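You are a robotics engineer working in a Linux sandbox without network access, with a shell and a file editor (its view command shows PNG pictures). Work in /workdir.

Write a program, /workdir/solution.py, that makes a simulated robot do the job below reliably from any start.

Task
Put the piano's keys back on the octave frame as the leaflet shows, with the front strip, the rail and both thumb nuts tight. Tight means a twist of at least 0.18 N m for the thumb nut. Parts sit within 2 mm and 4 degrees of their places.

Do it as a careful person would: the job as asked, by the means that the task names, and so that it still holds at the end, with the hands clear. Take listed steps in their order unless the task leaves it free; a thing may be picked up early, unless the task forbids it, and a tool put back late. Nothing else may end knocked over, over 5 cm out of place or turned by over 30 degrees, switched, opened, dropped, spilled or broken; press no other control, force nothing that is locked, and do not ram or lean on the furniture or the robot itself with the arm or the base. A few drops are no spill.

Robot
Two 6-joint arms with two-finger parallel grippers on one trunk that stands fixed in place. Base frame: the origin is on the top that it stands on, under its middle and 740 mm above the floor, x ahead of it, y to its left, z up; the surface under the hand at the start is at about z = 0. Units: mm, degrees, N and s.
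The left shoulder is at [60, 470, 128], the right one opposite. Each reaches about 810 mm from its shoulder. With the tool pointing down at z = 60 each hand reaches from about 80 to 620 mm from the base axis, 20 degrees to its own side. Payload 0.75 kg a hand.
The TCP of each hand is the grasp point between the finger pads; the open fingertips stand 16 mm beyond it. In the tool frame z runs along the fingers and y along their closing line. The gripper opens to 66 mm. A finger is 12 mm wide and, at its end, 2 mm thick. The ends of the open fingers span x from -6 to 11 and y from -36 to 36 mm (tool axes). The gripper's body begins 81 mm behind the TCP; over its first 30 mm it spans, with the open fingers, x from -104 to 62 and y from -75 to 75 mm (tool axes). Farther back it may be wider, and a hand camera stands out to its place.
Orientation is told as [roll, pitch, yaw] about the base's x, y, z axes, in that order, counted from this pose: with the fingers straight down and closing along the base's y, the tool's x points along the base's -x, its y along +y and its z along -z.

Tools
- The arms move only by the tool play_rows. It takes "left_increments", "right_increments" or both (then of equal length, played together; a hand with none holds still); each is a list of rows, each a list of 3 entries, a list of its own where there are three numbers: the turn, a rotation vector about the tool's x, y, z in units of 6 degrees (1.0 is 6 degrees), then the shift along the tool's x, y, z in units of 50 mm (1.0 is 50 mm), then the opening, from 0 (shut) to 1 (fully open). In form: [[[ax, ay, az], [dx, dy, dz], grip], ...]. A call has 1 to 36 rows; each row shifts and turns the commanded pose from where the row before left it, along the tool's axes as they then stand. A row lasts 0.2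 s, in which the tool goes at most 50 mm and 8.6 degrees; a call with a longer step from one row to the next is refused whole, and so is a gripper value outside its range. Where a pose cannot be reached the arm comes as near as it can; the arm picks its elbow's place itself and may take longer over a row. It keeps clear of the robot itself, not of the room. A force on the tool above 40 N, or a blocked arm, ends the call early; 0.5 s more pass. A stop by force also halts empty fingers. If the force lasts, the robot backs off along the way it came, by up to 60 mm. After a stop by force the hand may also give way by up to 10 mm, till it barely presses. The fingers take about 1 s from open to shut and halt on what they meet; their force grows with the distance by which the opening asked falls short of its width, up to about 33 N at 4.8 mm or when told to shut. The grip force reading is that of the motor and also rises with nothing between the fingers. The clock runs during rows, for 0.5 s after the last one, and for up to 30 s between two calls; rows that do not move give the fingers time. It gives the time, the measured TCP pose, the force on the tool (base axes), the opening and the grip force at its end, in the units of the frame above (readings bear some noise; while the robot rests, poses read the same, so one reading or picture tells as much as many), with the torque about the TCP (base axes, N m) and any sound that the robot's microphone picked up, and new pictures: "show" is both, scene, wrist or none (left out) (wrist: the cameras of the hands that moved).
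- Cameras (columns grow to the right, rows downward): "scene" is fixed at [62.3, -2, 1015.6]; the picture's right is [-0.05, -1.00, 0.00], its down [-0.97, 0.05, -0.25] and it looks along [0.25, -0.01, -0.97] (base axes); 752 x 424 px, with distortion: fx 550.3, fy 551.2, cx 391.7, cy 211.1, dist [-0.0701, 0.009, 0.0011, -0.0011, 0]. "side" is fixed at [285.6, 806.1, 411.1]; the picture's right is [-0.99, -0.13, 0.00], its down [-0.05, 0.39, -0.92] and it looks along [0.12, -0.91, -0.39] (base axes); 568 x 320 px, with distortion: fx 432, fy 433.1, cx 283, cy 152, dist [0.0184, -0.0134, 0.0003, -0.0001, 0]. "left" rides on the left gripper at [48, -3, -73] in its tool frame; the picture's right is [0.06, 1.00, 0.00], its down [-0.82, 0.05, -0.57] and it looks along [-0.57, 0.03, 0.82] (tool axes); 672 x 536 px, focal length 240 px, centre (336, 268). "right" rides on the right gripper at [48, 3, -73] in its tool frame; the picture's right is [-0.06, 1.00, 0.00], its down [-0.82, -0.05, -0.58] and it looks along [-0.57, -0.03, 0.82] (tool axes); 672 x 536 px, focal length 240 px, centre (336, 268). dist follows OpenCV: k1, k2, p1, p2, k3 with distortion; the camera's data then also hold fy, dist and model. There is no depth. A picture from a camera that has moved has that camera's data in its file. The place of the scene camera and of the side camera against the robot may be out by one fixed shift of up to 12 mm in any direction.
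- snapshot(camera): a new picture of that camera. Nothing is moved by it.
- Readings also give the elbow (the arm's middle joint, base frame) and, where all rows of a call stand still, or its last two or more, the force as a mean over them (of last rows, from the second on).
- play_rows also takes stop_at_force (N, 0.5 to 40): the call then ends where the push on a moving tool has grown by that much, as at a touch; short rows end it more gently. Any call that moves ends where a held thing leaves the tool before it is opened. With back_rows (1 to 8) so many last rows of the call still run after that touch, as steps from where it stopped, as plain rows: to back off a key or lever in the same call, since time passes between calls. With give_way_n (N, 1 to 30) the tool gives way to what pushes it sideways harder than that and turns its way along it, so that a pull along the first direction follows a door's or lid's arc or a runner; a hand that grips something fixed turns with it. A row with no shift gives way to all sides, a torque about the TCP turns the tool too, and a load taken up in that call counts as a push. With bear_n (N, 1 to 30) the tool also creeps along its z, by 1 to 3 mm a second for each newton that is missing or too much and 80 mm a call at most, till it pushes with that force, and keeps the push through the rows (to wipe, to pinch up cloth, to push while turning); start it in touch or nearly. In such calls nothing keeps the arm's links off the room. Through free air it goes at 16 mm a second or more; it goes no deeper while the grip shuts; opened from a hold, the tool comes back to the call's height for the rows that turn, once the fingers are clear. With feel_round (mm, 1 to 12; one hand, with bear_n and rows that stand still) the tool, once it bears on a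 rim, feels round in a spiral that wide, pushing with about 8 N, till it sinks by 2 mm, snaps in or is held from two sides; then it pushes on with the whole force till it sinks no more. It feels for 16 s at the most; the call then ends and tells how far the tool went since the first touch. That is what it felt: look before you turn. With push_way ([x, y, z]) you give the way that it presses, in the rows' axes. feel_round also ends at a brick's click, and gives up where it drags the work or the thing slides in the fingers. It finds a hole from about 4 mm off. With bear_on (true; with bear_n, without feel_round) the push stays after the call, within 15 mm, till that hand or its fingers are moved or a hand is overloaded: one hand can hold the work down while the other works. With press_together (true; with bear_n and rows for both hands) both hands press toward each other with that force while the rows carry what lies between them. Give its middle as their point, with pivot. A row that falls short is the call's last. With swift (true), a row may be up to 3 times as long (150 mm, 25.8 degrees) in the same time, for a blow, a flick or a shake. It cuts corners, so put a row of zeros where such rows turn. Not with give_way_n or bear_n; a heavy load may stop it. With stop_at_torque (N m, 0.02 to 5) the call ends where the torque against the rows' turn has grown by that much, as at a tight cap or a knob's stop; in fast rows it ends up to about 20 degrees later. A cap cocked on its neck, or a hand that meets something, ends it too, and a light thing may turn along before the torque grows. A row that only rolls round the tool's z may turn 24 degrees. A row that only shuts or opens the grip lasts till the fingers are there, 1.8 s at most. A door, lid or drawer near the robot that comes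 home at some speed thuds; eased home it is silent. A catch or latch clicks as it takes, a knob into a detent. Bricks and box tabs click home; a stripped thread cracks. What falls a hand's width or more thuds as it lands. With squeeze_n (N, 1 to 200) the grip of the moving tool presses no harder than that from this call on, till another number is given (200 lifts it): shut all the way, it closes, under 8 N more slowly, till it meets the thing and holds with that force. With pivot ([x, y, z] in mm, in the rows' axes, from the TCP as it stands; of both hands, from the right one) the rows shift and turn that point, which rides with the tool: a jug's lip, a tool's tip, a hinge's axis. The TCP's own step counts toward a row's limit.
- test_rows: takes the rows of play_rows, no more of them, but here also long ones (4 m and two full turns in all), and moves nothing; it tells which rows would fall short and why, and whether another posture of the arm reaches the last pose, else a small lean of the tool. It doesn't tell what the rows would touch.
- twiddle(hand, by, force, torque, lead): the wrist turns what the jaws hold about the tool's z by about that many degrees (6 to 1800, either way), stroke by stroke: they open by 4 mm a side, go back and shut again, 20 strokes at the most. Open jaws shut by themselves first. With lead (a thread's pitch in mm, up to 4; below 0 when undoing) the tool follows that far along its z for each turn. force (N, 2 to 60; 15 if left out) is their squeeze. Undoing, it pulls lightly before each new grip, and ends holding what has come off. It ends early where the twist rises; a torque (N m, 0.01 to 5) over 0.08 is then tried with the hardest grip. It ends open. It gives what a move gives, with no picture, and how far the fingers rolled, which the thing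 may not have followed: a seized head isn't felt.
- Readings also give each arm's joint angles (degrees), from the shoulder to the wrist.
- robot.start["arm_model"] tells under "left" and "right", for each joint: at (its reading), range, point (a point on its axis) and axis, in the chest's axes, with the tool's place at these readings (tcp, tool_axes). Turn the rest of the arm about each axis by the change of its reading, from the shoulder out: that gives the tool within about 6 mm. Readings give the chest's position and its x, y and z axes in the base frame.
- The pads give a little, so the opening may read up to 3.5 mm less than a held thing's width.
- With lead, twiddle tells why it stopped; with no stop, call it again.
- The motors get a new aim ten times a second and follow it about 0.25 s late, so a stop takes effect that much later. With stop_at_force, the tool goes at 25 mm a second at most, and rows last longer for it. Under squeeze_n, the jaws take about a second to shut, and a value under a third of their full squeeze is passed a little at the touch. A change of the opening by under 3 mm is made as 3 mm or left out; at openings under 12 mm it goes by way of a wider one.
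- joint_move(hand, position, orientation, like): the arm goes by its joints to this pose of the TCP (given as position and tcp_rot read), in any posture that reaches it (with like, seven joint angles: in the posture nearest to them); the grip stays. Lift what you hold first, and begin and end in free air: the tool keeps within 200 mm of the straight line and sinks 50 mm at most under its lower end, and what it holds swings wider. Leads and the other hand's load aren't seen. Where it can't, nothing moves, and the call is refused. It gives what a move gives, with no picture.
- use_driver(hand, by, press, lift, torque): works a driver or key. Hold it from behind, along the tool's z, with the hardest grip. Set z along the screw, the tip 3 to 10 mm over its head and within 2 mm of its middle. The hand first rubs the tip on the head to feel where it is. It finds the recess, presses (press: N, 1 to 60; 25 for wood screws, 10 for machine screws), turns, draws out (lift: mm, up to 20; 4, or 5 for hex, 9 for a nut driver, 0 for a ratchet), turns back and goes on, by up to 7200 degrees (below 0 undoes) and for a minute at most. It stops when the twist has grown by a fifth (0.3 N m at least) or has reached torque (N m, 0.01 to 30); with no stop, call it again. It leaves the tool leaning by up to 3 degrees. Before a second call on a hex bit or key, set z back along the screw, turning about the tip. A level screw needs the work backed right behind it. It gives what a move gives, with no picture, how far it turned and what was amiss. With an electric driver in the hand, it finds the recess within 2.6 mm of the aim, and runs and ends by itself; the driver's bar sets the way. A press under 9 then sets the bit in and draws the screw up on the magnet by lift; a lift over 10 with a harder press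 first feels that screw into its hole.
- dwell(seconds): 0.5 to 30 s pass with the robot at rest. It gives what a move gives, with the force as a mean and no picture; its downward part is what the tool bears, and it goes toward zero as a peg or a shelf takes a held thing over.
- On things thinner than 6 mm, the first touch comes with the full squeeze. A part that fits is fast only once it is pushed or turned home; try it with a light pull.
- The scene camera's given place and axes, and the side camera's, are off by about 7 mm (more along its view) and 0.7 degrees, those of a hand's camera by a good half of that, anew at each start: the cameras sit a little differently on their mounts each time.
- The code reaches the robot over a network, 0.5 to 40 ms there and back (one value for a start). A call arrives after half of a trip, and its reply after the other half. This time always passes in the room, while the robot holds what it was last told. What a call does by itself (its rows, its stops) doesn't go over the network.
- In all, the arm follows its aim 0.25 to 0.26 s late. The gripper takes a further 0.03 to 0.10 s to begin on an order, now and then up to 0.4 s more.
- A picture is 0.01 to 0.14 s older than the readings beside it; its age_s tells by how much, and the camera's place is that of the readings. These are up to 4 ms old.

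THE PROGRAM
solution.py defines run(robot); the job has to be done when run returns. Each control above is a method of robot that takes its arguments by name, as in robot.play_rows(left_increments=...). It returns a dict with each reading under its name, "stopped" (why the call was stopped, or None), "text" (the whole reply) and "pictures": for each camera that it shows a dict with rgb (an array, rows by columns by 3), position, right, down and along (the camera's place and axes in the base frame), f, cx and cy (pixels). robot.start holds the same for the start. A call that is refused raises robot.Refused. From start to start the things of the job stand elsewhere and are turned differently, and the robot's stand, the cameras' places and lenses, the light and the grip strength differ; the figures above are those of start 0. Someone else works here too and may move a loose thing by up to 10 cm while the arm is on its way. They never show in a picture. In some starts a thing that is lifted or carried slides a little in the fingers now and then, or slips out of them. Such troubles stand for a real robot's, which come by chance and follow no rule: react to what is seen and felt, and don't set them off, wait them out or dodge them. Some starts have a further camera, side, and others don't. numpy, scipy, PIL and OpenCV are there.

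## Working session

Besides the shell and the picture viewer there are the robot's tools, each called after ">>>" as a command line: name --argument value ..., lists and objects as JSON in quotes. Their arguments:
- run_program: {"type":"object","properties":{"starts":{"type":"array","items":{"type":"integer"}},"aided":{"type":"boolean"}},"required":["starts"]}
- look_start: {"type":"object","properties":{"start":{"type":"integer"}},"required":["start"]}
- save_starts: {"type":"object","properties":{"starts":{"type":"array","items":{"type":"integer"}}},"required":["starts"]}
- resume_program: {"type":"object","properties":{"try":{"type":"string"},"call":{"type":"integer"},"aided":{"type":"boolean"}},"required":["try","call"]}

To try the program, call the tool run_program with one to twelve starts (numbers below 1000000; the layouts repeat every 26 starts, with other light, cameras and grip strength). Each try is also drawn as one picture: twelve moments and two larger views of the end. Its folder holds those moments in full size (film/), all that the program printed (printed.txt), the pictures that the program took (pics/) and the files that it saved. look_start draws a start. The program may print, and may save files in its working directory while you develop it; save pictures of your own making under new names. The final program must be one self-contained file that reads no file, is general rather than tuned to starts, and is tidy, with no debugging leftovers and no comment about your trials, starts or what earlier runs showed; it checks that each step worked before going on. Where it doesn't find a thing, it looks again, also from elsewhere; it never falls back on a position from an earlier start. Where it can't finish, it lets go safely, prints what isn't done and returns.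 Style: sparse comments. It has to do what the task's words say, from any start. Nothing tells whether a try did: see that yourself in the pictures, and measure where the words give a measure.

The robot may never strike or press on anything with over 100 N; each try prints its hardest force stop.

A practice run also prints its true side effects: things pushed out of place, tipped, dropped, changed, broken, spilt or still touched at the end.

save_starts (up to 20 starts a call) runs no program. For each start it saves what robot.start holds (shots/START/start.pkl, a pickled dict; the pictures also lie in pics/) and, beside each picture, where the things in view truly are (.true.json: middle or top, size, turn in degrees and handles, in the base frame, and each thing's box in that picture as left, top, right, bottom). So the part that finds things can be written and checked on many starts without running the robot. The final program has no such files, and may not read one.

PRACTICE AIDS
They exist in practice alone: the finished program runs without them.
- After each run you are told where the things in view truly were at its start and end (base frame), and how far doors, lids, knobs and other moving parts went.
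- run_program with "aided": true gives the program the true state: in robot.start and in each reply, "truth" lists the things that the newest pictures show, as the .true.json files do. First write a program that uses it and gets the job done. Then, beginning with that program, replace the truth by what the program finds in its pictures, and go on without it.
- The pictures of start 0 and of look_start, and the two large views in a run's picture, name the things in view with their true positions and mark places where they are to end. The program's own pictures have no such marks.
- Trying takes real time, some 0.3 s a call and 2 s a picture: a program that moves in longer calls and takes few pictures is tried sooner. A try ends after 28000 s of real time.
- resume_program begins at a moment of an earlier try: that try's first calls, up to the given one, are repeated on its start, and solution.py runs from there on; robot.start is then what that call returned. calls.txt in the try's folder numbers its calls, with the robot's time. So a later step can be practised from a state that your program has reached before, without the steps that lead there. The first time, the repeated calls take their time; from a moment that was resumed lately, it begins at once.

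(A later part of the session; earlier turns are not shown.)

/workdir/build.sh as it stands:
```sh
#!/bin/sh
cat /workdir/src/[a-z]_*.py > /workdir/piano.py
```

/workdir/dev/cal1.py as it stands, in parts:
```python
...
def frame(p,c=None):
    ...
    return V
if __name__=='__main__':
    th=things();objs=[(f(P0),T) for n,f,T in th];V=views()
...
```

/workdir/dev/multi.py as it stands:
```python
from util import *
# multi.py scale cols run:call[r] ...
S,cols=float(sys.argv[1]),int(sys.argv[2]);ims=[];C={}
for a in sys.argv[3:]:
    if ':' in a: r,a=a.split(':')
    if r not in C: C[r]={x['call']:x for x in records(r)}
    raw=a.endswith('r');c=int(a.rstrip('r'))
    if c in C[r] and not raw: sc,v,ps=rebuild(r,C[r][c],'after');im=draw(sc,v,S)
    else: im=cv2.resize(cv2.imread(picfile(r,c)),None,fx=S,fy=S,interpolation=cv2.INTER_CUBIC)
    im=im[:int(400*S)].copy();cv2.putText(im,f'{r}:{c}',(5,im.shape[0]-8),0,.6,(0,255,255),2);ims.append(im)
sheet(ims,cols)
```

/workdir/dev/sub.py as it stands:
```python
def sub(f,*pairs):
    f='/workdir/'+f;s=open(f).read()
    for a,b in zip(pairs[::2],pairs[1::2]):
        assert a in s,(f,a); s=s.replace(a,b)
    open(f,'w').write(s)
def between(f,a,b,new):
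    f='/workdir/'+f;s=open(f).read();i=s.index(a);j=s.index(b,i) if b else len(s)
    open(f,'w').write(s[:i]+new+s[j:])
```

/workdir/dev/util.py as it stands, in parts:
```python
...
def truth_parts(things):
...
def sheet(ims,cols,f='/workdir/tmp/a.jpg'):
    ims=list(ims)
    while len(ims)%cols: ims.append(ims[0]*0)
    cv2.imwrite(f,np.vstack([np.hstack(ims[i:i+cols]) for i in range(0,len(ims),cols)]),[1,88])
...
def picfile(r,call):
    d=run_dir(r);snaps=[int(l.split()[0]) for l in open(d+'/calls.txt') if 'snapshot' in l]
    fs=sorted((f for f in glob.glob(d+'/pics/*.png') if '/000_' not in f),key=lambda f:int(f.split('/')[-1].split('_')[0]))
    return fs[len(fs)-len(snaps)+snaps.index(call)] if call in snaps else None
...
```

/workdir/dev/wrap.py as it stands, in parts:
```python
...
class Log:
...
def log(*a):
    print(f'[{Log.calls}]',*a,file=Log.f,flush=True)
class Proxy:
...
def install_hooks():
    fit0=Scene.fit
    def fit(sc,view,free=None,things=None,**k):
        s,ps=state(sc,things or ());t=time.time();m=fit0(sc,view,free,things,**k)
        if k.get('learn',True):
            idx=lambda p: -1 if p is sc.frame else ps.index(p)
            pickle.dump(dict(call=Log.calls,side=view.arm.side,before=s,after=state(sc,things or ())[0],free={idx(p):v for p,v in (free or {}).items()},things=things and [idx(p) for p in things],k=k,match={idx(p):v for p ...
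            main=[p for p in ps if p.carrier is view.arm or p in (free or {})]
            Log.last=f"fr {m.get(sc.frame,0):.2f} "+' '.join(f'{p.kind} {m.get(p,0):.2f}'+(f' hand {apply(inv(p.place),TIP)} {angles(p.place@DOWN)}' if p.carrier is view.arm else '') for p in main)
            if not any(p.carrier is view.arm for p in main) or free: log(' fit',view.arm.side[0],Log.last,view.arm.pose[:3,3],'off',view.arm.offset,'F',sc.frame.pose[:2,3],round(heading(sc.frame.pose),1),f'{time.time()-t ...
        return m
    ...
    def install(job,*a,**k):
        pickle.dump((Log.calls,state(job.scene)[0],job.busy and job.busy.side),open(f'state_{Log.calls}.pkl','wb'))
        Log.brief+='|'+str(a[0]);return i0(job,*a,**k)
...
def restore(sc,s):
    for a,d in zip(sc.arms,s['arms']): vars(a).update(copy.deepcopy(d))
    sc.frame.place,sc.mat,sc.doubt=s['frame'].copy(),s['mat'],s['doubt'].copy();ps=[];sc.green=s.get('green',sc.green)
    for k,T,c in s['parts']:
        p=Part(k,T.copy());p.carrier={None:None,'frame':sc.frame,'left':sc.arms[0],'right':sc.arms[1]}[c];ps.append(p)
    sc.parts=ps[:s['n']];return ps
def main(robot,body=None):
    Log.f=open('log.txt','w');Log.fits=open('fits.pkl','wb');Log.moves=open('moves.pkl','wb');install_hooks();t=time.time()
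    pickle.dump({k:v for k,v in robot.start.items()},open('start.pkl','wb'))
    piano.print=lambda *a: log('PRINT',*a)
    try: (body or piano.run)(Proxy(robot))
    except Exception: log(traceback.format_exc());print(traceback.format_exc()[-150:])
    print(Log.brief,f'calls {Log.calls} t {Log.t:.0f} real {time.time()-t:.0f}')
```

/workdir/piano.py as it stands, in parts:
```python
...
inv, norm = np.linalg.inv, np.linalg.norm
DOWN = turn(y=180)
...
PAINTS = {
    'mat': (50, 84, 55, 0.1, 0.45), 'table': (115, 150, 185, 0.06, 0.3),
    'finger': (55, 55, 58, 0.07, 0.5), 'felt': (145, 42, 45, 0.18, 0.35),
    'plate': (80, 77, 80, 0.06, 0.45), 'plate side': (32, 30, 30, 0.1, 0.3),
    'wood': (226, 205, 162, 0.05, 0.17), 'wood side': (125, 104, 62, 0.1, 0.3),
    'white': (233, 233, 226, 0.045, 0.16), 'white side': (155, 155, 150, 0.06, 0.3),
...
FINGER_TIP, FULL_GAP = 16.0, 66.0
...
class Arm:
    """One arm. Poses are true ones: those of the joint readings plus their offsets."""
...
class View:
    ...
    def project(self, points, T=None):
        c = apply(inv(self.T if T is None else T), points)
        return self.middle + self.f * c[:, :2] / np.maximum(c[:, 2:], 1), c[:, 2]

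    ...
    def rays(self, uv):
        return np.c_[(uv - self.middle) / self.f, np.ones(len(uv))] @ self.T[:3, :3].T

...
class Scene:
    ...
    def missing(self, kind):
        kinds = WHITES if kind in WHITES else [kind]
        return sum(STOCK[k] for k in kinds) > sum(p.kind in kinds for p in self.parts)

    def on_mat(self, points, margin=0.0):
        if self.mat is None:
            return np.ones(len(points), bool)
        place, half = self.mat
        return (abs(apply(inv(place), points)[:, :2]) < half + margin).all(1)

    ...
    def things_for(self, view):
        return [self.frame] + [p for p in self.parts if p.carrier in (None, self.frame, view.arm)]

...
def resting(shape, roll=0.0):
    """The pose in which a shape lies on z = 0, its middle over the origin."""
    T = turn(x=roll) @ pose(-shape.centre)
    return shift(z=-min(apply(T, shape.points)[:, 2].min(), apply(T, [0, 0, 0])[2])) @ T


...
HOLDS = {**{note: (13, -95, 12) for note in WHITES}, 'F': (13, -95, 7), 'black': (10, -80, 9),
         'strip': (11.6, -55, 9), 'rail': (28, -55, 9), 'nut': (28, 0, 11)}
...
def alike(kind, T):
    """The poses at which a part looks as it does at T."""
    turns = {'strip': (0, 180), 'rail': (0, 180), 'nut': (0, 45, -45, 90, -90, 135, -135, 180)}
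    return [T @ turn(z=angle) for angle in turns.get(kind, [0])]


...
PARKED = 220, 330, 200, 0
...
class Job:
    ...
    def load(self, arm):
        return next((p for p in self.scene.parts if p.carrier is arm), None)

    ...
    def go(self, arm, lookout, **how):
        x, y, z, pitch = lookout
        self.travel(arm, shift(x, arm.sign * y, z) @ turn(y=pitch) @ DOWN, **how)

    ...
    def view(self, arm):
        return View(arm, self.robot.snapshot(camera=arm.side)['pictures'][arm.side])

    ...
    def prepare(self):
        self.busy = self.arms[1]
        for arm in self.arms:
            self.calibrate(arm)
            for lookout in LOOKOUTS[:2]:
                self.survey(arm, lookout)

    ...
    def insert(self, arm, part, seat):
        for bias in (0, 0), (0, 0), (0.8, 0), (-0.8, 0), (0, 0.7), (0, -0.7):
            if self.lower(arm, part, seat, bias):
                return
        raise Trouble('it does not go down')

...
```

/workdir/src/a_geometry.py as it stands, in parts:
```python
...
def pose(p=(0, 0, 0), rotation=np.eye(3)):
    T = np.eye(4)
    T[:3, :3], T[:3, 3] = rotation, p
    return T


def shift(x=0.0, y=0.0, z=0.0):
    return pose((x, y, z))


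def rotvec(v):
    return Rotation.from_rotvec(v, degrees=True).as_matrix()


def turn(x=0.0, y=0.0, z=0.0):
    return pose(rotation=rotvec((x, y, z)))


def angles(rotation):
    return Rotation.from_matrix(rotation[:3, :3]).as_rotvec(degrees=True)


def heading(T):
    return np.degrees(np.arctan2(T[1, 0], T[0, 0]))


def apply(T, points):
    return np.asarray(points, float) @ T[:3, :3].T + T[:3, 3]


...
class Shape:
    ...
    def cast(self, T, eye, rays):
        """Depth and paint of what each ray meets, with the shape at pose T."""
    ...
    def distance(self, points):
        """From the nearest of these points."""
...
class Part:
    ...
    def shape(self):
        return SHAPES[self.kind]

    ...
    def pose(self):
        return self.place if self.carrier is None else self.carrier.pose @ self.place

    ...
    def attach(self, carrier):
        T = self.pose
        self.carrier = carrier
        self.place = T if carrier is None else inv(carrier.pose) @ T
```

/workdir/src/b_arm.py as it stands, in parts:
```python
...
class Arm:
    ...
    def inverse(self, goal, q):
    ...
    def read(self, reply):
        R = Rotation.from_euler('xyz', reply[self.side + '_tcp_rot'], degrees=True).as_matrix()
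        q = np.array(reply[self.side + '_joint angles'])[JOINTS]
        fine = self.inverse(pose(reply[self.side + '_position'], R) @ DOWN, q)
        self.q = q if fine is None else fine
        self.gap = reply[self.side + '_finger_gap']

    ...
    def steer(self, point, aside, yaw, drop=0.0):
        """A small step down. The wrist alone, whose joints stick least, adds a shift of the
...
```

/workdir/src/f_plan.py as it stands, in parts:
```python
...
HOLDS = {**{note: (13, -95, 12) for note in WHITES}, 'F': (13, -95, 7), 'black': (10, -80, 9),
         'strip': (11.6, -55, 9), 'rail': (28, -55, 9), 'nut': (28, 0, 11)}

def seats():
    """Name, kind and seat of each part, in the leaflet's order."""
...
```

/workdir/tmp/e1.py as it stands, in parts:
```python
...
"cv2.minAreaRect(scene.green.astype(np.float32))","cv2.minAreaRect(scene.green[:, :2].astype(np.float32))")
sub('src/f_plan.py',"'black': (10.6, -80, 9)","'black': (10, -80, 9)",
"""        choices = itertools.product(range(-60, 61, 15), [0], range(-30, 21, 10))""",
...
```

```bash
cd /workdir; for s in 1 13; do ls runs/017_start$s | tr '\n' ' '; echo; grep -n "install\|TROUBLE" runs/017_start$s/log.txt | cut -c1-120 | tr '\n' ';'; echo; done; tail -3 runs/017_start13/calls.txt | cut -c1-200; python - <<'EOF'
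import pickle
s=pickle.load(open('/workdir/runs/017_start13/start.pkl','rb'));print(s.keys())
EOF
```

```text
calls.txt film film.png fits.pkl log.txt moves.pkl pics printed.txt solution.py start.pkl state_108.pkl state_14.pkl state_142.pkl state_168.pkl state_233.pkl state_74.pkl 
9:[14] install C  t=35;41:[74] install D  t=88;60:[108] install E  t=124;78:[142] install F  t=162;94:[168] install G  t=192;109:[198] TROUBLE in pick the fingers do not get round it;131:[233] install A  t=284;161:[290] TROUBLE in check it is not in its seat;167:    for name,kind,seat in seats()[:12] if n in(1,13) else seats()[12:]: job.install(kind,seat);169:  File "/workdir/dev/wrap.py", line 62, in install;175:  File "/workdir/piano.py", line 1200, in install;
calls.txt film film.png fits.pkl log.txt moves.pkl pics printed.txt solution.py start.pkl state_123.pkl state_14.pkl state_155.pkl state_189.pkl state_224.pkl state_255.pkl state_38.pkl state_98.pkl 
9:[14] install C  t=36;24:[38] install D  t=64;39:[69] TROUBLE in pick the fingers do not get round it;58:[98] install E  t=154;74:[123] install F  t=181;91:[155] install G  t=219;109:[189] install A  t=258;128:[224] install B  t=296;146:[255] install black  t=330;161:[286] TROUBLE in pick the fingers do not get round it;171:[300] TROUBLE in pick the fingers do not get round it;181:[314] TROUBLE in pick the fingers do not get round it;191:[328] TROUBLE in pick the fingers do not get round it;201:[342] TROUBLE in pick the fingers do not get round it;203:[342] TROUBLE in install too many tries;209:    for name,kind,seat in seats()[:12] if n in(1,13) else seats()[12:]: job.install(kind,seat);211:  File "/workdir/dev/wrap.py", line 62, in install;217:  File "/workdir/piano.py", line 1206, in install;
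340 456.7 s snapshot
341 459.0 s play_rows
342 459.1 s snapshot
dict_keys(['stopped', 'text', 't', 'left_position', 'left_tcp_rot', 'left_force', 'left_torque', 'left_finger_gap', 'left_gripper_force', 'left_joint angles', 'left_elbow', 'right_position', 'right_tcp_rot', 'right_force', 'right_torque', 'right_finger_gap', 'right_gripper_force', 'right_joint angles', 'right_elbow', 'chest position', 'chest axes', 'pictures', 'arm_model'])
```

```bash
cd /workdir; python - <<'EOF'
import sys;sys.path.insert(0,'/workdir/dev')
from sub import *
sub('src/f_plan.py',"'nut': (28, 0, 11)","'nut': (28, -5, 13)")
sub('dev/wrap.py',"def main(robot","""def resumed(robot,run,call):
    d='/workdir/runs/'+run;now=robot.start;robot.start=pickle.load(open(d+'/start.pkl','rb'));pickle.dump(robot.start,open('start.pkl','wb'))
    job=Job(robot);Log.calls,s,busy=pickle.load(open(f'{d}/state_{call}.pkl','rb'));restore(job.scene,s)
    job.busy=next((a for a in job.arms if a.side==busy),None);return job
def main(robot""")
import pickle
s=pickle.load(open('/workdir/runs/017_start13/start.pkl','rb'));print(s['arm_model']['left']['range'])
EOF
./build.sh
cat > solution.py <<'EOF'
import sys,os;sys.path.insert(0,'/workdir/dev')
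from wrap import *
def tighten(job,arm,part):
    def tell(tag):
        m=job.scene.fit(job.view(arm),{part:(1,1,5,1,1,.1)})
        log(tag,'nut',(inv(job.frame.pose)@part.pose)[:3,3],'tool',(inv(job.frame.pose)@arm.pose)[:3,3],angles(arm.pose@DOWN),'q',arm.q,arm.gap,Log.last)
    for i in range(2):
        arm.steer(part.centre,(0,0),0,3);tell('press')
    for by in (90,360,720,1800,1800,1800):
        r=job.robot.twiddle(hand=arm.side,by=by,force=15,torque=0.3,lead=1.0);arm.read(r);arm.command=arm.q.copy();arm.opening=arm.gap/FULL_GAP
        if part.carrier is arm: part.attach(job.frame)
        tell(by)
        if r['stopped']: break
Job.tighten=tighten
def body(robot):
    job=Job(robot);job.prepare();n=int(os.getcwd().split('start')[-1])
    for name,kind,seat in {0:seats()[14:],3:seats()[13:]}.get(n,seats()):
        try: job.install(kind,seat)
        except Trouble:
            if job.load(job.busy): raise
    job.go(job.busy,PARKED)
def run(robot): main(robot,body)
EOF
```

```text
[[-175.0, 175.0], [-104.0, 70.0], [0.0, 0.0], [2.0, 178.0], [-175.0, 175.0], [-105.0, 126.0], [-175.0, 175.0]]
```

>>> run_program --starts '[0,1,3,13]'

```text
start 0: the program ran to its end; ended at 11 s after 5 calls; force stops 0; side effects: none; picture: runs/018_start0/film.png
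truly, at the start (base frame, mm): octave frame middle [302.0, -34.0, 48.0], turned -89.0 degrees; red-dot key middle [312.0, 281.0, 22.0], turned -89.0 degrees; black piano key middle [327.0, -292.0, 28.0], turned -89.0 degrees; orange-dot key middle [324.0, -194.0, 22.0], turned -89.0 degrees; black piano key middle [328.0, -334.0, 28.0], turned -89.0 degrees; yellow-dot key middle [315.0, 181.0, 22.0], turned -89.0 degrees; green-dot key middle [325.0, -244.0, 22.0], turned -89.0 degrees; black piano key middle [329.0, -376.0, 28.0], turned -89.0 degrees; blue-dot key middle [311.0, 331.0, 22.0], turned -89.0 degrees; black piano key middle [446.0, -275.0, 28.0], turned 1.0 degrees; purple-dot key middle [316.0, 131.0, 22.0], turned -89.0 degrees; black piano key middle [488.0, -274.0, 28.0], turned 1.0 degrees; pink-dot key middle [314.0, 231.0, 22.0], turned -89.0 degrees; front strip middle [464.0, 234.0, 25.0], turned -89.0 degrees; key rail middle [470.0, -30.0, 19.0], turned -89.0 degrees; thumb nut middle [188.0, 263.0, 21.0], turned -89.0 degrees
truly, at the end (base frame, mm): octave frame middle [302.0, -34.0, 48.0], turned -89.0 degrees; red-dot key middle [312.0, 281.0, 22.0], turned -89.0 degrees; black piano key middle [327.0, -292.0, 28.0], turned -89.0 degrees; orange-dot key middle [324.0, -194.0, 22.0], turned -89.0 degrees; black piano key middle [328.0, -334.0, 28.0], turned -89.0 degrees; yellow-dot key middle [315.0, 181.0, 22.0], turned -89.0 degrees; green-dot key middle [325.0, -244.0, 22.0], turned -89.0 degrees; black piano key middle [329.0, -376.0, 28.0], turned -89.0 degrees; blue-dot key middle [311.0, 331.0, 22.0], turned -89.0 degrees; black piano key middle [446.0, -275.0, 28.0], turned 1.0 degrees; purple-dot key middle [316.0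, 131.0, 22.0], turned -89.0 degrees; black piano key middle [488.0, -274.0, 28.0], turned 1.0 degrees; pink-dot key middle [314.0, 231.0, 22.0], turned -89.0 degrees; front strip middle [464.0, 234.0, 25.0], turned -89.0 degrees; key rail middle [470.0, -30.0, 19.0], turned -89.0 degrees; thumb nut middle [188.0, 263.0, 21.0], turned -89.0 degrees
.01, 0.01, 2)}, [frame] + seated, moved, rough=False)
TypeError: install_hooks.<locals>.fit() takes from 2 to 4 positional arguments but 5 were given

s calls 5 t 10 real 19

start 1: the program ran to its end; ended at 10 s after 5 calls; force stops 0; side effects: none; picture: runs/018_start1/film.png
truly, at the start (base frame, mm): octave frame middle [302.0, -30.0, 48.0], turned -93.0 degrees; red-dot key middle [338.0, 284.0, 22.0], turned -93.0 degrees; black piano key middle [307.0, -288.0, 28.0], turned -93.0 degrees; orange-dot key middle [311.0, -190.0, 22.0], turned -93.0 degrees; black piano key middle [304.0, -330.0, 28.0], turned -93.0 degrees; yellow-dot key middle [332.0, 184.0, 22.0], turned -93.0 degrees; green-dot key middle [309.0, -240.0, 22.0], turned -93.0 degrees; black piano key middle [302.0, -372.0, 28.0], turned -93.0 degrees; blue-dot key middle [341.0, 334.0, 22.0], turned -93.0 degrees; black piano key middle [426.0, -281.0, 28.0], turned -3.0 degrees; purple-dot key middle [330.0, 134.0, 22.0], turned -93.0 degrees; black piano key middle [468.0, -283.0, 28.0], turned -3.0 degrees; pink-dot key middle [335.0, 234.0, 22.0], turned -93.0 degrees; front strip middle [485.0, 226.0, 25.0], turned -93.0 degrees; key rail middle [470.0, -39.0, 19.0], turned -93.0 degrees; thumb nut middle [212.0, 276.0, 21.0], turned -93.0 degrees
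truly, at the end (base frame, mm): octave frame middle [302.0, -30.0, 48.0], turned -93.0 degrees; red-dot key middle [338.0, 284.0, 22.0], turned -93.0 degrees; black piano key middle [307.0, -288.0, 28.0], turned -93.0 degrees; orange-dot key middle [311.0, -190.0, 22.0], turned -93.0 degrees; black piano key middle [304.0, -330.0, 28.0], turned -93.0 degrees; yellow-dot key middle [332.0, 184.0, 22.0], turned -93.0 degrees; green-dot key middle [309.0, -240.0, 22.0], turned -93.0 degrees; black piano key middle [302.0, -372.0, 28.0], turned -93.0 degrees; blue-dot key middle [341.0, 334.0, 22.0], turned -93.0 degrees; black piano key middle [426.0, -281.0, 28.0], turned -3.0 degrees; purple-dot key middle [330.0, 134.0, 22.0], turned -93.0 degrees; black piano key middle [468.0, -283.0, 28.0], turned -3.0 degrees; pink-dot key middle [335.0, 234.0, 22.0], turned -93.0 degrees; front strip middle [485.0, 226.0, 25.0], turned -93.0 degrees; key rail middle [470.0, -39.0, 19.0], turned -93.0 degrees; thumb nut middle [212.0, 276.0, 21.0], turned -93.0 degrees
.01, 0.01, 2)}, [frame] + seated, moved, rough=False)
TypeError: install_hooks.<locals>.fit() takes from 2 to 4 positional arguments but 5 were given

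s calls 5 t 10 real 19

start 3: the program ran to its end; ended at 10 s after 5 calls; force stops 0; side effects: none; picture: runs/018_start3/film.png
truly, at the start (base frame, mm): octave frame middle [311.0, 25.0, 48.0], turned -91.0 degrees; red-dot key middle [334.0, 339.0, 22.0], turned -91.0 degrees; black piano key middle [326.0, -233.0, 28.0], turned -91.0 degrees; orange-dot key middle [326.0, -135.0, 22.0], turned -91.0 degrees; black piano key middle [325.0, -275.0, 28.0], turned -91.0 degrees; yellow-dot key middle [332.0, 239.0, 22.0], turned -91.0 degrees; green-dot key middle [325.0, -185.0, 22.0], turned -91.0 degrees; black piano key middle [324.0, -317.0, 28.0], turned -91.0 degrees; blue-dot key middle [335.0, 389.0, 22.0], turned -91.0 degrees; black piano key middle [445.0, -221.0, 28.0], turned -1.0 degrees; purple-dot key middle [332.0, 189.0, 22.0], turned -91.0 degrees; black piano key middle [487.0, -222.0, 28.0], turned -1.0 degrees; pink-dot key middle [333.0, 289.0, 22.0], turned -91.0 degrees; front strip middle [483.0, 287.0, 25.0], turned -91.0 degrees; key rail middle [479.0, 22.0, 19.0], turned -91.0 degrees; thumb nut middle [198.0, 339.0, 21.0], turned -131.0 degrees
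truly, at the end (base frame, mm): octave frame middle [311.0, 25.0, 48.0], turned -91.0 degrees; red-dot key middle [334.0, 339.0, 22.0], turned -91.0 degrees; black piano key middle [326.0, -233.0, 28.0], turned -91.0 degrees; orange-dot key middle [326.0, -135.0, 22.0], turned -91.0 degrees; black piano key middle [325.0, -275.0, 28.0], turned -91.0 degrees; yellow-dot key middle [332.0, 239.0, 22.0], turned -91.0 degrees; green-dot key middle [325.0, -185.0, 22.0], turned -91.0 degrees; black piano key middle [324.0, -317.0, 28.0], turned -91.0 degrees; blue-dot key middle [335.0, 389.0, 22.0], turned -91.0 degrees; black piano key middle [445.0, -221.0, 28.0], turned -1.0 degrees; purple-dot key middle [332.0, 189.0, 22.0], turned -91.0 degrees; black piano key middle [487.0, -222.0, 28.0], turned -1.0 degrees; pink-dot key middle [333.0, 289.0, 22.0], turned -91.0 degrees; front strip middle [483.0, 287.0, 25.0], turned -91.0 degrees; key rail middle [479.0, 22.0, 19.0], turned -91.0 degrees; thumb nut middle [198.0, 339.0, 21.0], turned -131.0 degrees
.01, 0.01, 2)}, [frame] + seated, moved, rough=False)
TypeError: install_hooks.<locals>.fit() takes from 2 to 4 positional arguments but 5 were given

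s calls 5 t 10 real 19

start 13: the program ran to its end; ended at 11 s after 5 calls; force stops 0; side effects: none; picture: runs/018_start13/film.png
truly, at the start (base frame, mm): octave frame middle [266.0, 24.0, 48.0], turned -96.0 degrees; red-dot key middle [316.0, 336.0, 22.0], turned -96.0 degrees; black piano key middle [259.0, -235.0, 28.0], turned -96.0 degrees; orange-dot key middle [268.0, -137.0, 22.0], turned -96.0 degrees; black piano key middle [255.0, -276.0, 28.0], turned -96.0 degrees; yellow-dot key middle [306.0, 236.0, 22.0], turned -96.0 degrees; green-dot key middle [263.0, -187.0, 22.0], turned -96.0 degrees; black piano key middle [251.0, -318.0, 28.0], turned -96.0 degrees; blue-dot key middle [321.0, 385.0, 22.0], turned -96.0 degrees; black piano key middle [379.0, -233.0, 28.0], turned -6.0 degrees; purple-dot key middle [301.0, 186.0, 22.0], turned -96.0 degrees; black piano key middle [421.0, -237.0, 28.0], turned -6.0 degrees; pink-dot key middle [311.0, 286.0, 22.0], turned -96.0 degrees; front strip middle [460.0, 271.0, 25.0], turned -96.0 degrees; key rail middle [433.0, 7.0, 19.0], turned -96.0 degrees; thumb nut middle [190.0, 333.0, 21.0], turned -96.0 degrees
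truly, at the end (base frame, mm): octave frame middle [266.0, 24.0, 48.0], turned -96.0 degrees; red-dot key middle [316.0, 336.0, 22.0], turned -96.0 degrees; black piano key middle [259.0, -235.0, 28.0], turned -96.0 degrees; orange-dot key middle [268.0, -137.0, 22.0], turned -96.0 degrees; black piano key middle [255.0, -276.0, 28.0], turned -96.0 degrees; yellow-dot key middle [306.0, 236.0, 22.0], turned -96.0 degrees; green-dot key middle [263.0, -187.0, 22.0], turned -96.0 degrees; black piano key middle [251.0, -318.0, 28.0], turned -96.0 degrees; blue-dot key middle [321.0, 385.0, 22.0], turned -96.0 degrees; black piano key middle [379.0, -233.0, 28.0], turned -6.0 degrees; purple-dot key middle [301.0, 186.0, 22.0], turned -96.0 degrees; black piano key middle [421.0, -237.0, 28.0], turned -6.0 degrees; pink-dot key middle [311.0, 286.0, 22.0], turned -96.0 degrees; front strip middle [460.0, 271.0, 25.0], turned -96.0 degrees; key rail middle [433.0, 7.0, 19.0], turned -96.0 degrees; thumb nut middle [190.0, 333.0, 21.0], turned -96.0 degrees
.01, 0.01, 2)}, [frame] + seated, moved, rough=False)
TypeError: install_hooks.<locals>.fit() takes from 2 to 4 positional arguments but 5 were given

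s calls 5 t 11 real 19
```

```bash
cd /workdir; python - <<'EOF'
import sys;sys.path.insert(0,'/workdir/dev')
from sub import *
sub('dev/wrap.py',"def fit(sc,view,free=None,things=None,**k):\n","def fit(sc,view,free=None,things=None,frame_shift=(0,0,0),**k):\n        k['frame_shift']=frame_shift\n",
"main=[p for p in ps if p.carrier is view.arm or p in (free or {})]","main=[p for p in ps if p.carrier is view.arm or p in (free or {})]")
EOF
cat > dev/fake.py <<'EOF'
"""offline stand-in robot for smoke tests: python dev/fake.py START [maxcalls] [fault=call ...]"""
from util import *
import shutil,importlib.util
class Refused(Exception): pass
class Done(BaseException): pass
RGB=np.array(list(PAINTS.values()))[:,:3]
class Fake:
    Refused=Refused
    def __init__(s,sid,faults={},limit=9999):
        s.start=pickle.load(open(f'/workdir/shots/{sid}/start.pkl','rb'));s.faults=faults;s.n=0;s.limit=limit
        s.arms={k:Arm(s,k) for k in('left','right')};sc=s.sc=Scene(list(s.arms.values()))
        th=truth_parts(json.load(open(f'/workdir/shots/{sid}/pics/000_scene.true.json'))['things']);F=sc.frame.place=th[0].pose;sc.parts=th[1:]
        for y in(300,235):
            if sc.missing('nut') and not any(p.kind=='nut' and abs((inv(F)@p.pose)[1,3]-y)<25 for p in sc.parts): sc.parts.append(Part('nut',F@shift(-107,y,12)))
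        for p in sc.parts:
            if p.kind=='rail': p.place[2,3]=10
        sc.mat=F@shift(38),np.array([165,388]);s.cmd={k:a.pose for k,a in s.arms.items()}
    def reply(s,**k):
        o=dict(stopped=None,text='',t=s.n,pictures={});s.n+=1
        if s.n>s.limit: raise Done
        for n,a in s.arms.items():
            T=a.pose;o[n+'_position']=list(T[:3,3]);o[n+'_tcp_rot']=list(Rotation.from_matrix((T@DOWN)[:3,:3]).as_euler('xyz',degrees=True))
            o[n+'_joint angles']=list(np.insert(a.q,2,0));o[n+'_finger_gap']=a.gap;o[n+'_force']=o[n+'_torque']=[0,0,0];o[n+'_gripper_force']=0
        return {**o,**k}
    def held(s,a): return next((p for p in s.sc.parts if p.carrier is a),None)
    def drop(s,p,roll=0):
        p.attach(None);F=s.sc.frame
        for _,k,seat in seats():
            for T in alike(k,seat):
                d=inv(F.pose@T)@p.pose
                if k==p.kind and norm(d[:2,3])<2.5 and d[2,3]<20 and (k=='nut' or norm(angles(d))<3):
                    p.carrier=F;p.place=shift(z=max(d[2,3],0)*(k=='nut'))@T;return
        c=p.centre;p.place=shift(c[0],c[1],12*s.sc.on_mat(c[None])[0])@turn(z=heading(p.pose))@resting(p.shape,roll)
    def fingers(s,a,g):
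        p=s.held(a);w=lambda p:HOLDS[p.kind][0]-1
        if p and g>w(p): s.drop(p);p=None
        if not p and g<a.gap:
            pts=apply(a.pose,[(4,y,14) for y in np.linspace(-a.gap/2,a.gap/2,15)])
            p=next((p for p in s.sc.parts if g<w(p) and p.shape.distance(apply(inv(p.pose),pts))==0),None)
            if p: p.attach(a);p.place[1,3]=0
        a.gap=max(g,w(p)) if p else g
    def play_rows(s,left_increments=None,right_increments=None,**k):
        n='left' if left_increments else 'right';a=s.arms[n];rows=left_increments or right_increments
        assert 1<=len(rows)<=36;json.dumps(rows);json.dumps(k)
        for r,d,g in rows:
            assert norm(d)<=1.001 and 0<=g<=1 and (norm(r)*6<=8.6 or norm(r[:2])<1e-6 and abs(r[2])<=4),(r,d,g)
            s.cmd[n]=s.cmd[n]@pose(np.array(d)*50,rotvec(np.array(r)*6));a.q=a.inverse(s.cmd[n],a.q)
        s.fingers(a,g*66)
        for f,c in list(s.faults.items()):
            if s.n>=c:
                p=s.held(a);loose=[p for p in s.sc.parts if p.carrier is None]
                if f[:4] in('drop','side'):
                    if not p: continue
                    s.drop(p,90*(f[:4]=='side'));a.gap=0
                elif f=='slide':
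                    if not p: continue
                    p.place=turn(y=6)@shift(3,0,3)@p.place
                elif f=='frame': s.sc.frame.place=shift(-20,-12)@s.sc.frame.place@turn(z=4)
                elif f=='move':
                    p=min(loose,key=lambda p:norm(p.centre-a.pose[:3,3]));p.place=shift(-70,15)@p.place
                elif f=='stop': del s.faults[f];return s.reply(stopped='force')
                print('fault',f,s.n);del s.faults[f]
        return s.reply()
    def twiddle(s,hand,by,lead=0,**k):
        a=s.arms[hand];s.fingers(a,0);p=s.held(a);h=(inv(s.sc.frame.pose)@p.pose)[2,3]-69;d=min(h,by/360)
        s.cmd[hand]=s.cmd[hand]@shift(z=d);a.q=a.inverse(s.cmd[hand],a.q);s.fingers(a,35)
        return s.reply(stopped='the twist rose' if d==h else None)
    def dwell(s,**k): return s.reply()
    def snapshot(s,camera):
        a=s.arms[camera];T=a.pose@a.mount;pic=dict(s.start['pictures'][camera]);pic.update(position=T[:3,3],right=T[:3,0],down=T[:3,1],along=T[:3,2])
        v=View(a,pic);uv=np.mgrid[:536,:672][::-1].reshape(2,-1).T*1.0;eye=T[:3,3];rays=v.rays(uv)
        depth,paint,_=s.sc.cast(v,uv,[])
        for t in s.sc.things_for(v):
            b,z=v.project(apply(t.pose,t.shape.points[::7]));b=b[z>5]
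            if not len(b): continue
            k=np.flatnonzero(((uv>b.min(0)-12)&(uv<b.max(0)+12)).all(1));d,p=t.shape.cast(t.pose,eye,rays[k]);m=d<depth[k];depth[k[m]],paint[k[m]]=d[m],p[m]
        im=RGB[paint].reshape(536,672,3).astype('u1')
        for g in(-1,1):
            F=np.array([(-36,12,-70),(-36,8.5,-50),(-6,1.6,-1),(0.1,-0.1,15.2),(10.1,0.2,16.2),(15,14.5,-12),(18,23.4,-29.5),(25,23.4,-40),(25,300,-40),(-36,300,-70)])
            cv2.fillPoly(im,[np.round(v.project((F+[0,a.gap/2,0])*[1,g,1],a.mount)[0]*8).astype(np.int32)],(55,55,58),cv2.LINE_AA,3)
        pic['rgb']=im;return s.reply(pictures={camera:pic})
if __name__=='__main__':
    sid=int(sys.argv[1]);d=f'/workdir/tmp/fake_start{sid}';shutil.rmtree(d,True);os.makedirs(d);os.chdir(d)
    r=Fake(sid,{a.split('=')[0]:int(a.split('=')[1]) for a in sys.argv[3:]},int(sys.argv[2]))
    sp=importlib.util.spec_from_file_location('sol','/workdir/solution.py');m=importlib.util.module_from_spec(sp);sp.loader.exec_module(m)
    try: m.run(r)
    except Done: print(wrap.Log.brief,'(cut)')
    print('seated',sum(p.carrier is r.sc.frame for p in r.sc.parts),'calls',r.n)
EOF
(time timeout 500 python dev/fake.py 0 200) 2>&1 | tail -8 & (timeout 500 python dev/fake.py 13 60 2>&1 | tail -5); wait
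```

```text
ssss|C pLc|D pdp (cut)
seated 1 calls 61
ssss|nut pLTc|nut pdpLTc calls 93 t 92 real 123
seated 2 calls 93

real	2m4.265s
user	1m31.111s
sys	0m2.740s
```

>>> run_program --starts '[0,1,3,13]'

```text
start 0: the program ran to its end; ended at 189 s after 90 calls; force stops 0; side effects: key nut1 is still touched; picture: runs/019_start0/film.png
truly, at the start (base frame, mm): octave frame middle [302.0, -34.0, 48.0], turned -89.0 degrees; red-dot key middle [312.0, 281.0, 22.0], turned -89.0 degrees; black piano key middle [327.0, -292.0, 28.0], turned -89.0 degrees; orange-dot key middle [324.0, -194.0, 22.0], turned -89.0 degrees; black piano key middle [328.0, -334.0, 28.0], turned -89.0 degrees; yellow-dot key middle [315.0, 181.0, 22.0], turned -89.0 degrees; green-dot key middle [325.0, -244.0, 22.0], turned -89.0 degrees; black piano key middle [329.0, -376.0, 28.0], turned -89.0 degrees; blue-dot key middle [311.0, 331.0, 22.0], turned -89.0 degrees; black piano key middle [446.0, -275.0, 28.0], turned 1.0 degrees; purple-dot key middle [316.0, 131.0, 22.0], turned -89.0 degrees; black piano key middle [488.0, -274.0, 28.0], turned 1.0 degrees; pink-dot key middle [314.0, 231.0, 22.0], turned -89.0 degrees; front strip middle [464.0, 234.0, 25.0], turned -89.0 degrees; key rail middle [470.0, -30.0, 19.0], turned -89.0 degrees; thumb nut middle [188.0, 263.0, 21.0], turned -89.0 degrees
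truly, at the end (base frame, mm): octave frame middle [302.0, -34.0, 48.0], turned -89.0 degrees; red-dot key middle [312.0, 281.0, 22.0], turned -89.0 degrees; black piano key middle [327.0, -292.0, 28.0], turned -89.0 degrees; orange-dot key middle [324.0, -194.0, 22.0], turned -89.0 degrees; black piano key middle [328.0, -334.0, 28.0], turned -89.0 degrees; yellow-dot key middle [315.0, 181.0, 22.0], turned -89.0 degrees; green-dot key middle [325.0, -244.0, 22.0], turned -89.0 degrees; black piano key middle [329.0, -376.0, 28.0], turned -89.0 degrees; blue-dot key middle [311.0, 331.0, 22.0], turned -89.0 degrees; black piano key middle [446.0, -275.0, 28.0], turned 1.0 degrees; purple-dot key middle [316.0, 131.0, 22.0], turned -89.0 degrees; black piano key middle [488.0, -274.0, 28.0], turned 1.0 degrees; pink-dot key middle [314.0, 231.0, 22.0], turned -89.0 degrees; front strip middle [464.0, 234.0, 25.0], turned -89.0 degrees; key rail middle [470.0, -30.0, 19.0], turned -89.0 degrees; thumb nut middle [145.0, -1.0, 21.0], turned -87.0 degrees
**k)
                ~~^^^^^^^^^^^^
  File "/workdir/piano.py", line 1217, in recover
    raise Trouble('still holding')
piano.Trouble: still holding

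ssss|nut p<21:it is not where it was>Rp<27:it is not where it was>Rsp<35:it is not where it was>Rsssssp<55:it is not where it was>Rp<61:it is not where it was>Rsp<69:it is not where it was>R<69:too many tries>|nut sp<77:it is not where it was>Rspd<90:the held part is not as expected>R<90:still holding> calls 90 t 189 real 353

start 1: the program ran to its end; ended at 606 s after 456 calls; force stops 0; side effects: key slip is still touched; picture: runs/019_start1/film.png
truly, at the start (base frame, mm): octave frame middle [302.0, -30.0, 48.0], turned -93.0 degrees; red-dot key middle [338.0, 284.0, 22.0], turned -93.0 degrees; black piano key middle [307.0, -288.0, 28.0], turned -93.0 degrees; orange-dot key middle [311.0, -190.0, 22.0], turned -93.0 degrees; black piano key middle [304.0, -330.0, 28.0], turned -93.0 degrees; yellow-dot key middle [332.0, 184.0, 22.0], turned -93.0 degrees; green-dot key middle [309.0, -240.0, 22.0], turned -93.0 degrees; black piano key middle [302.0, -372.0, 28.0], turned -93.0 degrees; blue-dot key middle [341.0, 334.0, 22.0], turned -93.0 degrees; black piano key middle [426.0, -281.0, 28.0], turned -3.0 degrees; purple-dot key middle [330.0, 134.0, 22.0], turned -93.0 degrees; black piano key middle [468.0, -283.0, 28.0], turned -3.0 degrees; pink-dot key middle [335.0, 234.0, 22.0], turned -93.0 degrees; front strip middle [485.0, 226.0, 25.0], turned -93.0 degrees; key rail middle [470.0, -39.0, 19.0], turned -93.0 degrees; thumb nut middle [212.0, 276.0, 21.0], turned -93.0 degrees
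truly, at the end (base frame, mm): octave frame middle [302.0, -29.0, 48.0], turned -93.0 degrees; red-dot key middle [314.0, 41.0, 46.0], turned -93.0 degrees; black piano key middle [340.0, 30.0, 52.0], turned -93.0 degrees; orange-dot key middle [313.0, 17.0, 46.0], turned -93.0 degrees; black piano key middle [335.0, -67.0, 52.0], turned -93.0 degrees; yellow-dot key middle [311.0, -6.0, 46.0], turned -93.0 degrees; green-dot key middle [310.0, -29.0, 46.0], turned -93.0 degrees; black piano key middle [332.0, -94.0, 52.0], turned -93.0 degrees; blue-dot key middle [309.0, -54.0, 46.0], turned -93.0 degrees; black piano key middle [338.0, 1.0, 52.0], turned -93.0 degrees; purple-dot key middle [307.0, -77.0, 46.0], turned -93.0 degrees; black piano key middle [335.0, -40.0, 52.0], turned -94.0 degrees; pink-dot key middle [306.0, -100.0, 46.0], turned -93.0 degrees; front strip middle [199.0, -26.0, 53.0], turned -93.0 degrees; key rail middle [470.0, -39.0, 19.0], turned -93.0 degrees; thumb nut middle [212.0, 276.0, 21.0], turned -93.0 degrees
**k)
                ~~^^^^^^^^^^^^
  File "/workdir/piano.py", line 1217, in recover
    raise Trouble('still holding')
piano.Trouble: still holding

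ssss|C pLc|D pLc|E pLc|F pLc|G pdpLc|A pdpLc|B pdpLc|black pLc<294:it is not in its seat>|black pLc<323:it is not in its seat>|black pLc|black pLc<385:it is not in its seat>|black pLc<414:it is not in its seat>|strip p<417:it is not where it was>RpLL<456:the left arm cannot reach [189.0 -76.0 132.0]>R<456:still holding> calls 456 t 606 real 1426

start 3: the program ran to its end; ended at 303 s after 147 calls; force stops 0; side effects: key nut2 is still touched; picture: runs/019_start3/film.png
truly, at the start (base frame, mm): octave frame middle [311.0, 25.0, 48.0], turned -91.0 degrees; red-dot key middle [334.0, 339.0, 22.0], turned -91.0 degrees; black piano key middle [326.0, -233.0, 28.0], turned -91.0 degrees; orange-dot key middle [326.0, -135.0, 22.0], turned -91.0 degrees; black piano key middle [325.0, -275.0, 28.0], turned -91.0 degrees; yellow-dot key middle [332.0, 239.0, 22.0], turned -91.0 degrees; green-dot key middle [325.0, -185.0, 22.0], turned -91.0 degrees; black piano key middle [324.0, -317.0, 28.0], turned -91.0 degrees; blue-dot key middle [335.0, 389.0, 22.0], turned -91.0 degrees; black piano key middle [445.0, -221.0, 28.0], turned -1.0 degrees; purple-dot key middle [332.0, 189.0, 22.0], turned -91.0 degrees; black piano key middle [487.0, -222.0, 28.0], turned -1.0 degrees; pink-dot key middle [333.0, 289.0, 22.0], turned -91.0 degrees; front strip middle [483.0, 287.0, 25.0], turned -91.0 degrees; key rail middle [479.0, 22.0, 19.0], turned -91.0 degrees; thumb nut middle [198.0, 339.0, 21.0], turned -131.0 degrees
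truly, at the end (base frame, mm): octave frame middle [311.0, 25.0, 48.0], turned -91.0 degrees; red-dot key middle [334.0, 339.0, 22.0], turned -91.0 degrees; black piano key middle [326.0, -233.0, 28.0], turned -91.0 degrees; orange-dot key middle [326.0, -135.0, 22.0], turned -91.0 degrees; black piano key middle [325.0, -275.0, 28.0], turned -91.0 degrees; yellow-dot key middle [332.0, 239.0, 22.0], turned -91.0 degrees; green-dot key middle [325.0, -185.0, 22.0], turned -91.0 degrees; black piano key middle [324.0, -317.0, 28.0], turned -91.0 degrees; blue-dot key middle [335.0, 389.0, 22.0], turned -91.0 degrees; black piano key middle [445.0, -221.0, 28.0], turned -1.0 degrees; purple-dot key middle [332.0, 189.0, 22.0], turned -91.0 degrees; black piano key middle [487.0, -222.0, 28.0], turned -1.0 degrees; pink-dot key middle [333.0, 289.0, 22.0], turned -91.0 degrees; front strip middle [483.0, 287.0, 25.0], turned -91.0 degrees; key rail middle [377.0, 24.0, 64.0], turned -91.0 degrees; thumb nut middle [198.0, 339.0, 21.0], turned -131.0 degrees
**k)
                ~~^^^^^^^^^^^^
  File "/workdir/piano.py", line 1217, in recover
    raise Trouble('still holding')
piano.Trouble: still holding

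ssss|rail sp<19:it is not where it was>RssspLc|nut p<62:it is not where it was>Rp<66:it is not where it was>Rsp<74:it is not where it was>Rsp<82:it is not where it was>Rsp<90:it is not where it was>Rsssssp<110:it is not where it was>R<110:too many tries>|nut p<114:it is not where it was>Rsp<122:it is not where it was>Rssssspd<147:the held part is not as expected>R<147:still holding> calls 147 t 303 real 547

start 13: the program ran to its end; ended at 104 s after 53 calls; force stops 0; side effects: key d is still touched; picture: runs/019_start13/film.png
truly, at the start (base frame, mm): octave frame middle [266.0, 24.0, 48.0], turned -96.0 degrees; red-dot key middle [316.0, 336.0, 22.0], turned -96.0 degrees; black piano key middle [259.0, -235.0, 28.0], turned -96.0 degrees; orange-dot key middle [268.0, -137.0, 22.0], turned -96.0 degrees; black piano key middle [255.0, -276.0, 28.0], turned -96.0 degrees; yellow-dot key middle [306.0, 236.0, 22.0], turned -96.0 degrees; green-dot key middle [263.0, -187.0, 22.0], turned -96.0 degrees; black piano key middle [251.0, -318.0, 28.0], turned -96.0 degrees; blue-dot key middle [321.0, 385.0, 22.0], turned -96.0 degrees; black piano key middle [379.0, -233.0, 28.0], turned -6.0 degrees; purple-dot key middle [301.0, 186.0, 22.0], turned -96.0 degrees; black piano key middle [421.0, -237.0, 28.0], turned -6.0 degrees; pink-dot key middle [311.0, 286.0, 22.0], turned -96.0 degrees; front strip middle [460.0, 271.0, 25.0], turned -96.0 degrees; key rail middle [433.0, 7.0, 19.0], turned -96.0 degrees; thumb nut middle [190.0, 333.0, 21.0], turned -96.0 degrees
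truly, at the end (base frame, mm): octave frame middle [266.0, 24.0, 48.0], turned -96.0 degrees; red-dot key middle [282.0, 93.0, 46.0], turned -96.0 degrees; black piano key middle [259.0, -235.0, 28.0], turned -96.0 degrees; orange-dot key middle [112.0, 2.0, 37.0], turned 174.0 degrees; black piano key middle [255.0, -276.0, 28.0], turned -96.0 degrees; yellow-dot key middle [306.0, 236.0, 22.0], turned -96.0 degrees; green-dot key middle [263.0, -187.0, 22.0], turned -96.0 degrees; black piano key middle [251.0, -318.0, 28.0], turned -96.0 degrees; blue-dot key middle [321.0, 385.0, 22.0], turned -96.0 degrees; black piano key middle [379.0, -233.0, 28.0], turned -6.0 degrees; purple-dot key middle [301.0, 186.0, 22.0], turned -96.0 degrees; black piano key middle [421.0, -237.0, 28.0], turned -6.0 degrees; pink-dot key middle [311.0, 286.0, 22.0], turned -96.0 degrees; front strip middle [460.0, 271.0, 25.0], turned -96.0 degrees; key rail middle [433.0, 7.0, 19.0], turned -96.0 degrees; thumb nut middle [190.0, 333.0, 21.0], turned -96.0 degrees
**k)
                ~~^^^^^^^^^^^^
  File "/workdir/piano.py", line 1217, in recover
    raise Trouble('still holding')
piano.Trouble: still holding

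ssss|C pLc|D pd<53:the frame is not where it was>R<53:still holding> calls 53 t 104 real 223
```

```bash
cd /workdir; grep -n "fit" runs/019_start0/log.txt | sed -n 5,12p | cut -c1-150; python dev/multi.py 1.3 2 019_0:17 19 21r 90 019_3:60r 147r; python - <<'EOF'
import cv2;im=cv2.imread('/workdir/tmp/a.jpg');h,w=im.shape[0]//3,im.shape[1]//2
import numpy as np
t=[im[i*h:(i+1)*h,j*w:(j+1)*w][100:520,220:660] for i in range(3) for j in range(2)]
cv2.imwrite('/workdir/tmp/a.jpg',np.vstack([np.hstack(t[:3]),np.hstack(t[3:])]))
EOF
```

```text
11:[17]  fit l fr 0.65 nut 0.75 [191.0 199.5  84.2] off [ 1.2  0.1 -0.1 -1.9 -1.2 -1.4] F [298.6 -35.1] 0.9 1.3s
12:[19]  fit l fr 0.31 nut 0.68 [189.4 197.9  60.4] off [ 1.2  0.1 -0.2 -1.8 -1.2 -1.4] F [298.6 -35.1] 0.9 0.5s
13:[21]  fit l fr 0.00 nut 0.53 [188.3 198.0  33.4] off [ 1.2  0.1 -0.2 -1.7 -1.2 -1.3] F [298.6 -35.0] 0.9 0.6s
17:[23]  fit l fr 0.35 nut 0.78 [187.5 263.5  88.0] off [ 1.3  0.1 -0.3 -1.7 -1.2 -1.3] F [298.6 -35.0] 0.9 0.4s
18:[25]  fit l fr 0.00 nut 0.71 [188.3 262.6  58.9] off [ 1.2  0.1 -0.3 -1.7 -1.2 -1.3] F [298.6 -34.9] 0.9 0.6s
19:[27]  fit l fr 0.00 nut 0.58 [188.9 263.1  32.9] off [ 1.2  0.2 -0.3 -1.8 -1.2 -1.3] F [298.7 -34.9] 0.8 0.3s
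23:[29]  fit l fr 0.94  [301.9  62.4 230.0] off [ 1.0  0.3 -0.3 -2.0 -1.2 -1.5] F [299.3 -35.5] 0.8 2.1s
25:[31]  fit l fr 0.49 nut 0.75 [189.2 260.7  88.2] off [ 1.0  0.4 -0.6 -1.7 -1.3 -1.5] F [299.7 -35.9] 0.7 0.6s
```

View /workdir/tmp/a.jpg

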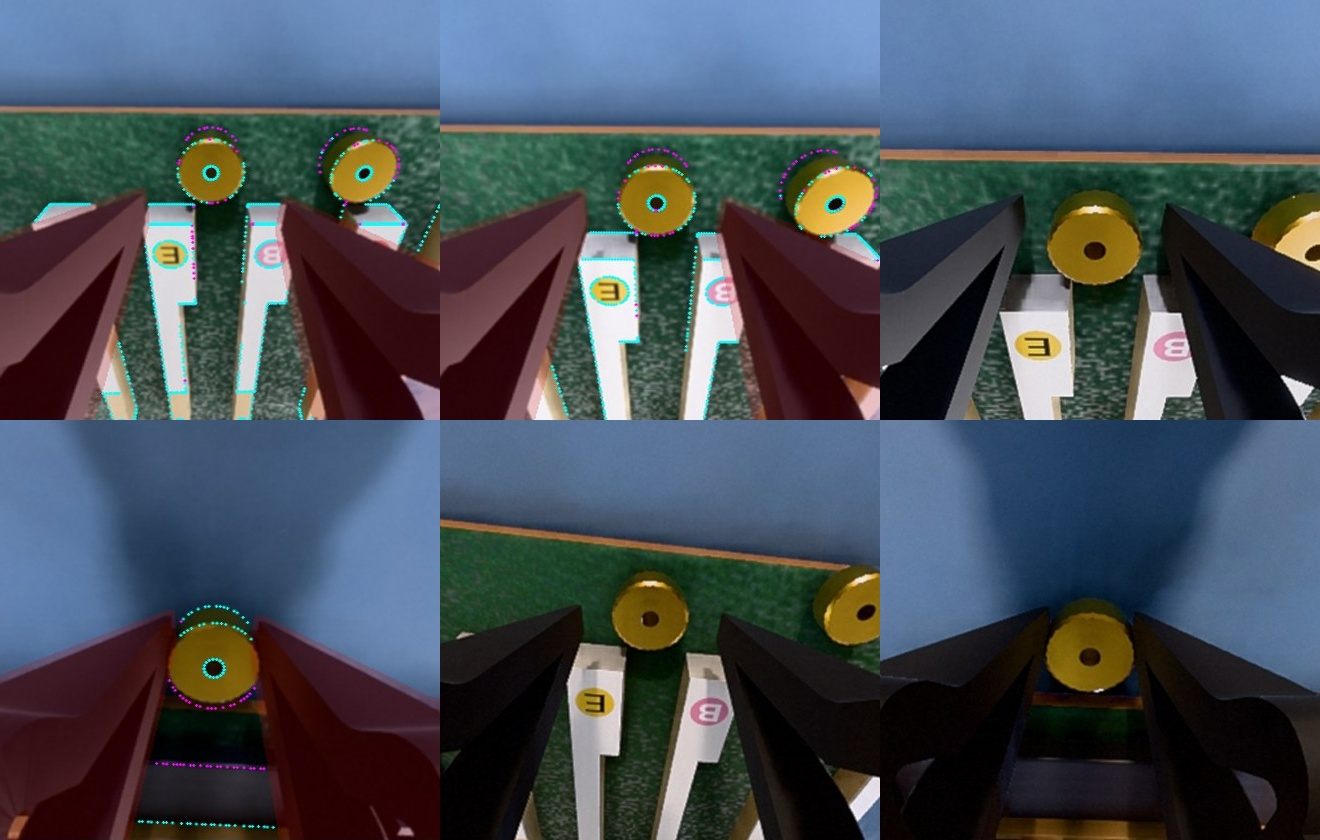

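```bash
cd /workdir; cat dev/t10.py; cat > tmp/z.py <<'EOF'
import sys;sys.path.insert(0,'/workdir/dev')
from util import *
ims=[]
for r,c,box in (('019_0',21,(280,200,390,310)),('019_0',90,(280,200,390,310)),('019_3',147,(280,200,390,310))):
    im=cv2.imread(picfile(r,c))[box[1]:box[3],box[0]:box[2]];ims.append(cv2.resize((255*(im/255)**.7).astype('u1'),None,fx=4,fy=4,interpolation=cv2.INTER_CUBIC))
sheet(ims,3)
EOF
python tmp/z.py
```

```text
from util import *
def shape(p):
    wb,wt,zt,xt,xb,xe,xe2=p
    return Shape([(-133.3,15,-6.2,6.2,0,18.2,*WOOD),(xb,xe2,-wb,wb,18.2,18.6,'black','black'),(xt,xe,-wt,wt,18.6,zt,'black','black')],[(0,0,2.4,18,18.22,'hole','hole')])
V=[]
for r in('017_13','017_1','016_0','016_13'):
    for rec in records(r):
        sc,v,ps=rebuild(r,rec,'after') if any(rec['after']['parts'][i][0]=='black' and m>.6 for i,m in rec['match'].items() if i>=0) else (None,)*3
        if sc is None: continue
        near=[p for p in ps if p.kind=='black' and p.carrier is None and norm(p.centre-v.T[:3,3])<175]
        if near: V.append((sc,v,near))
V=V[::max(1,len(V)//22)];print(len(V))
def score(p):
    SHAPES['black']=shape(p);tot=n=0
    for sc,v,near in V:
        keep=[(q,q.place) for q in sc.parts+[sc.frame]];off=v.arm.offset
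        th=[sc.frame]+[q for q in sc.parts if q.carrier is None and norm(q.centre-v.T[:3,3])<200]
        sc.fit(v,things=th,rough=False,learn=False)
        pts,sl,own,e=sc.edges(v,th);d,w=v.find_edges(*e,2);k=np.array([t in near for t in th])[own]
        tot+=(np.exp(-d[k]**2/.5)*w[k]).sum();n+=k.sum()
        for q,T in keep: q.place=T
        v.arm.offset=off
    return tot/n
p=np.array([6.1,4.8,31.6,-128,-132.8,-47.2,-47.2]);best=score(p);print('old-like',score([5.3,5.3,31.6,-131.9,-131.9,-47.2,-47.2]),best)
for it in range(2):
  for i,s in enumerate([.25,.3,.4,1.5,.4,.5,.8]):
    for sg in(1,-1):
        moved=0
        while 1:
            q=p.copy();q[i]+=sg*s;c=score(q)
            if c>best+.001: p,best,moved=q,c,1
            else: break
        if moved: break
  print(p,round(best,3),flush=True)
```

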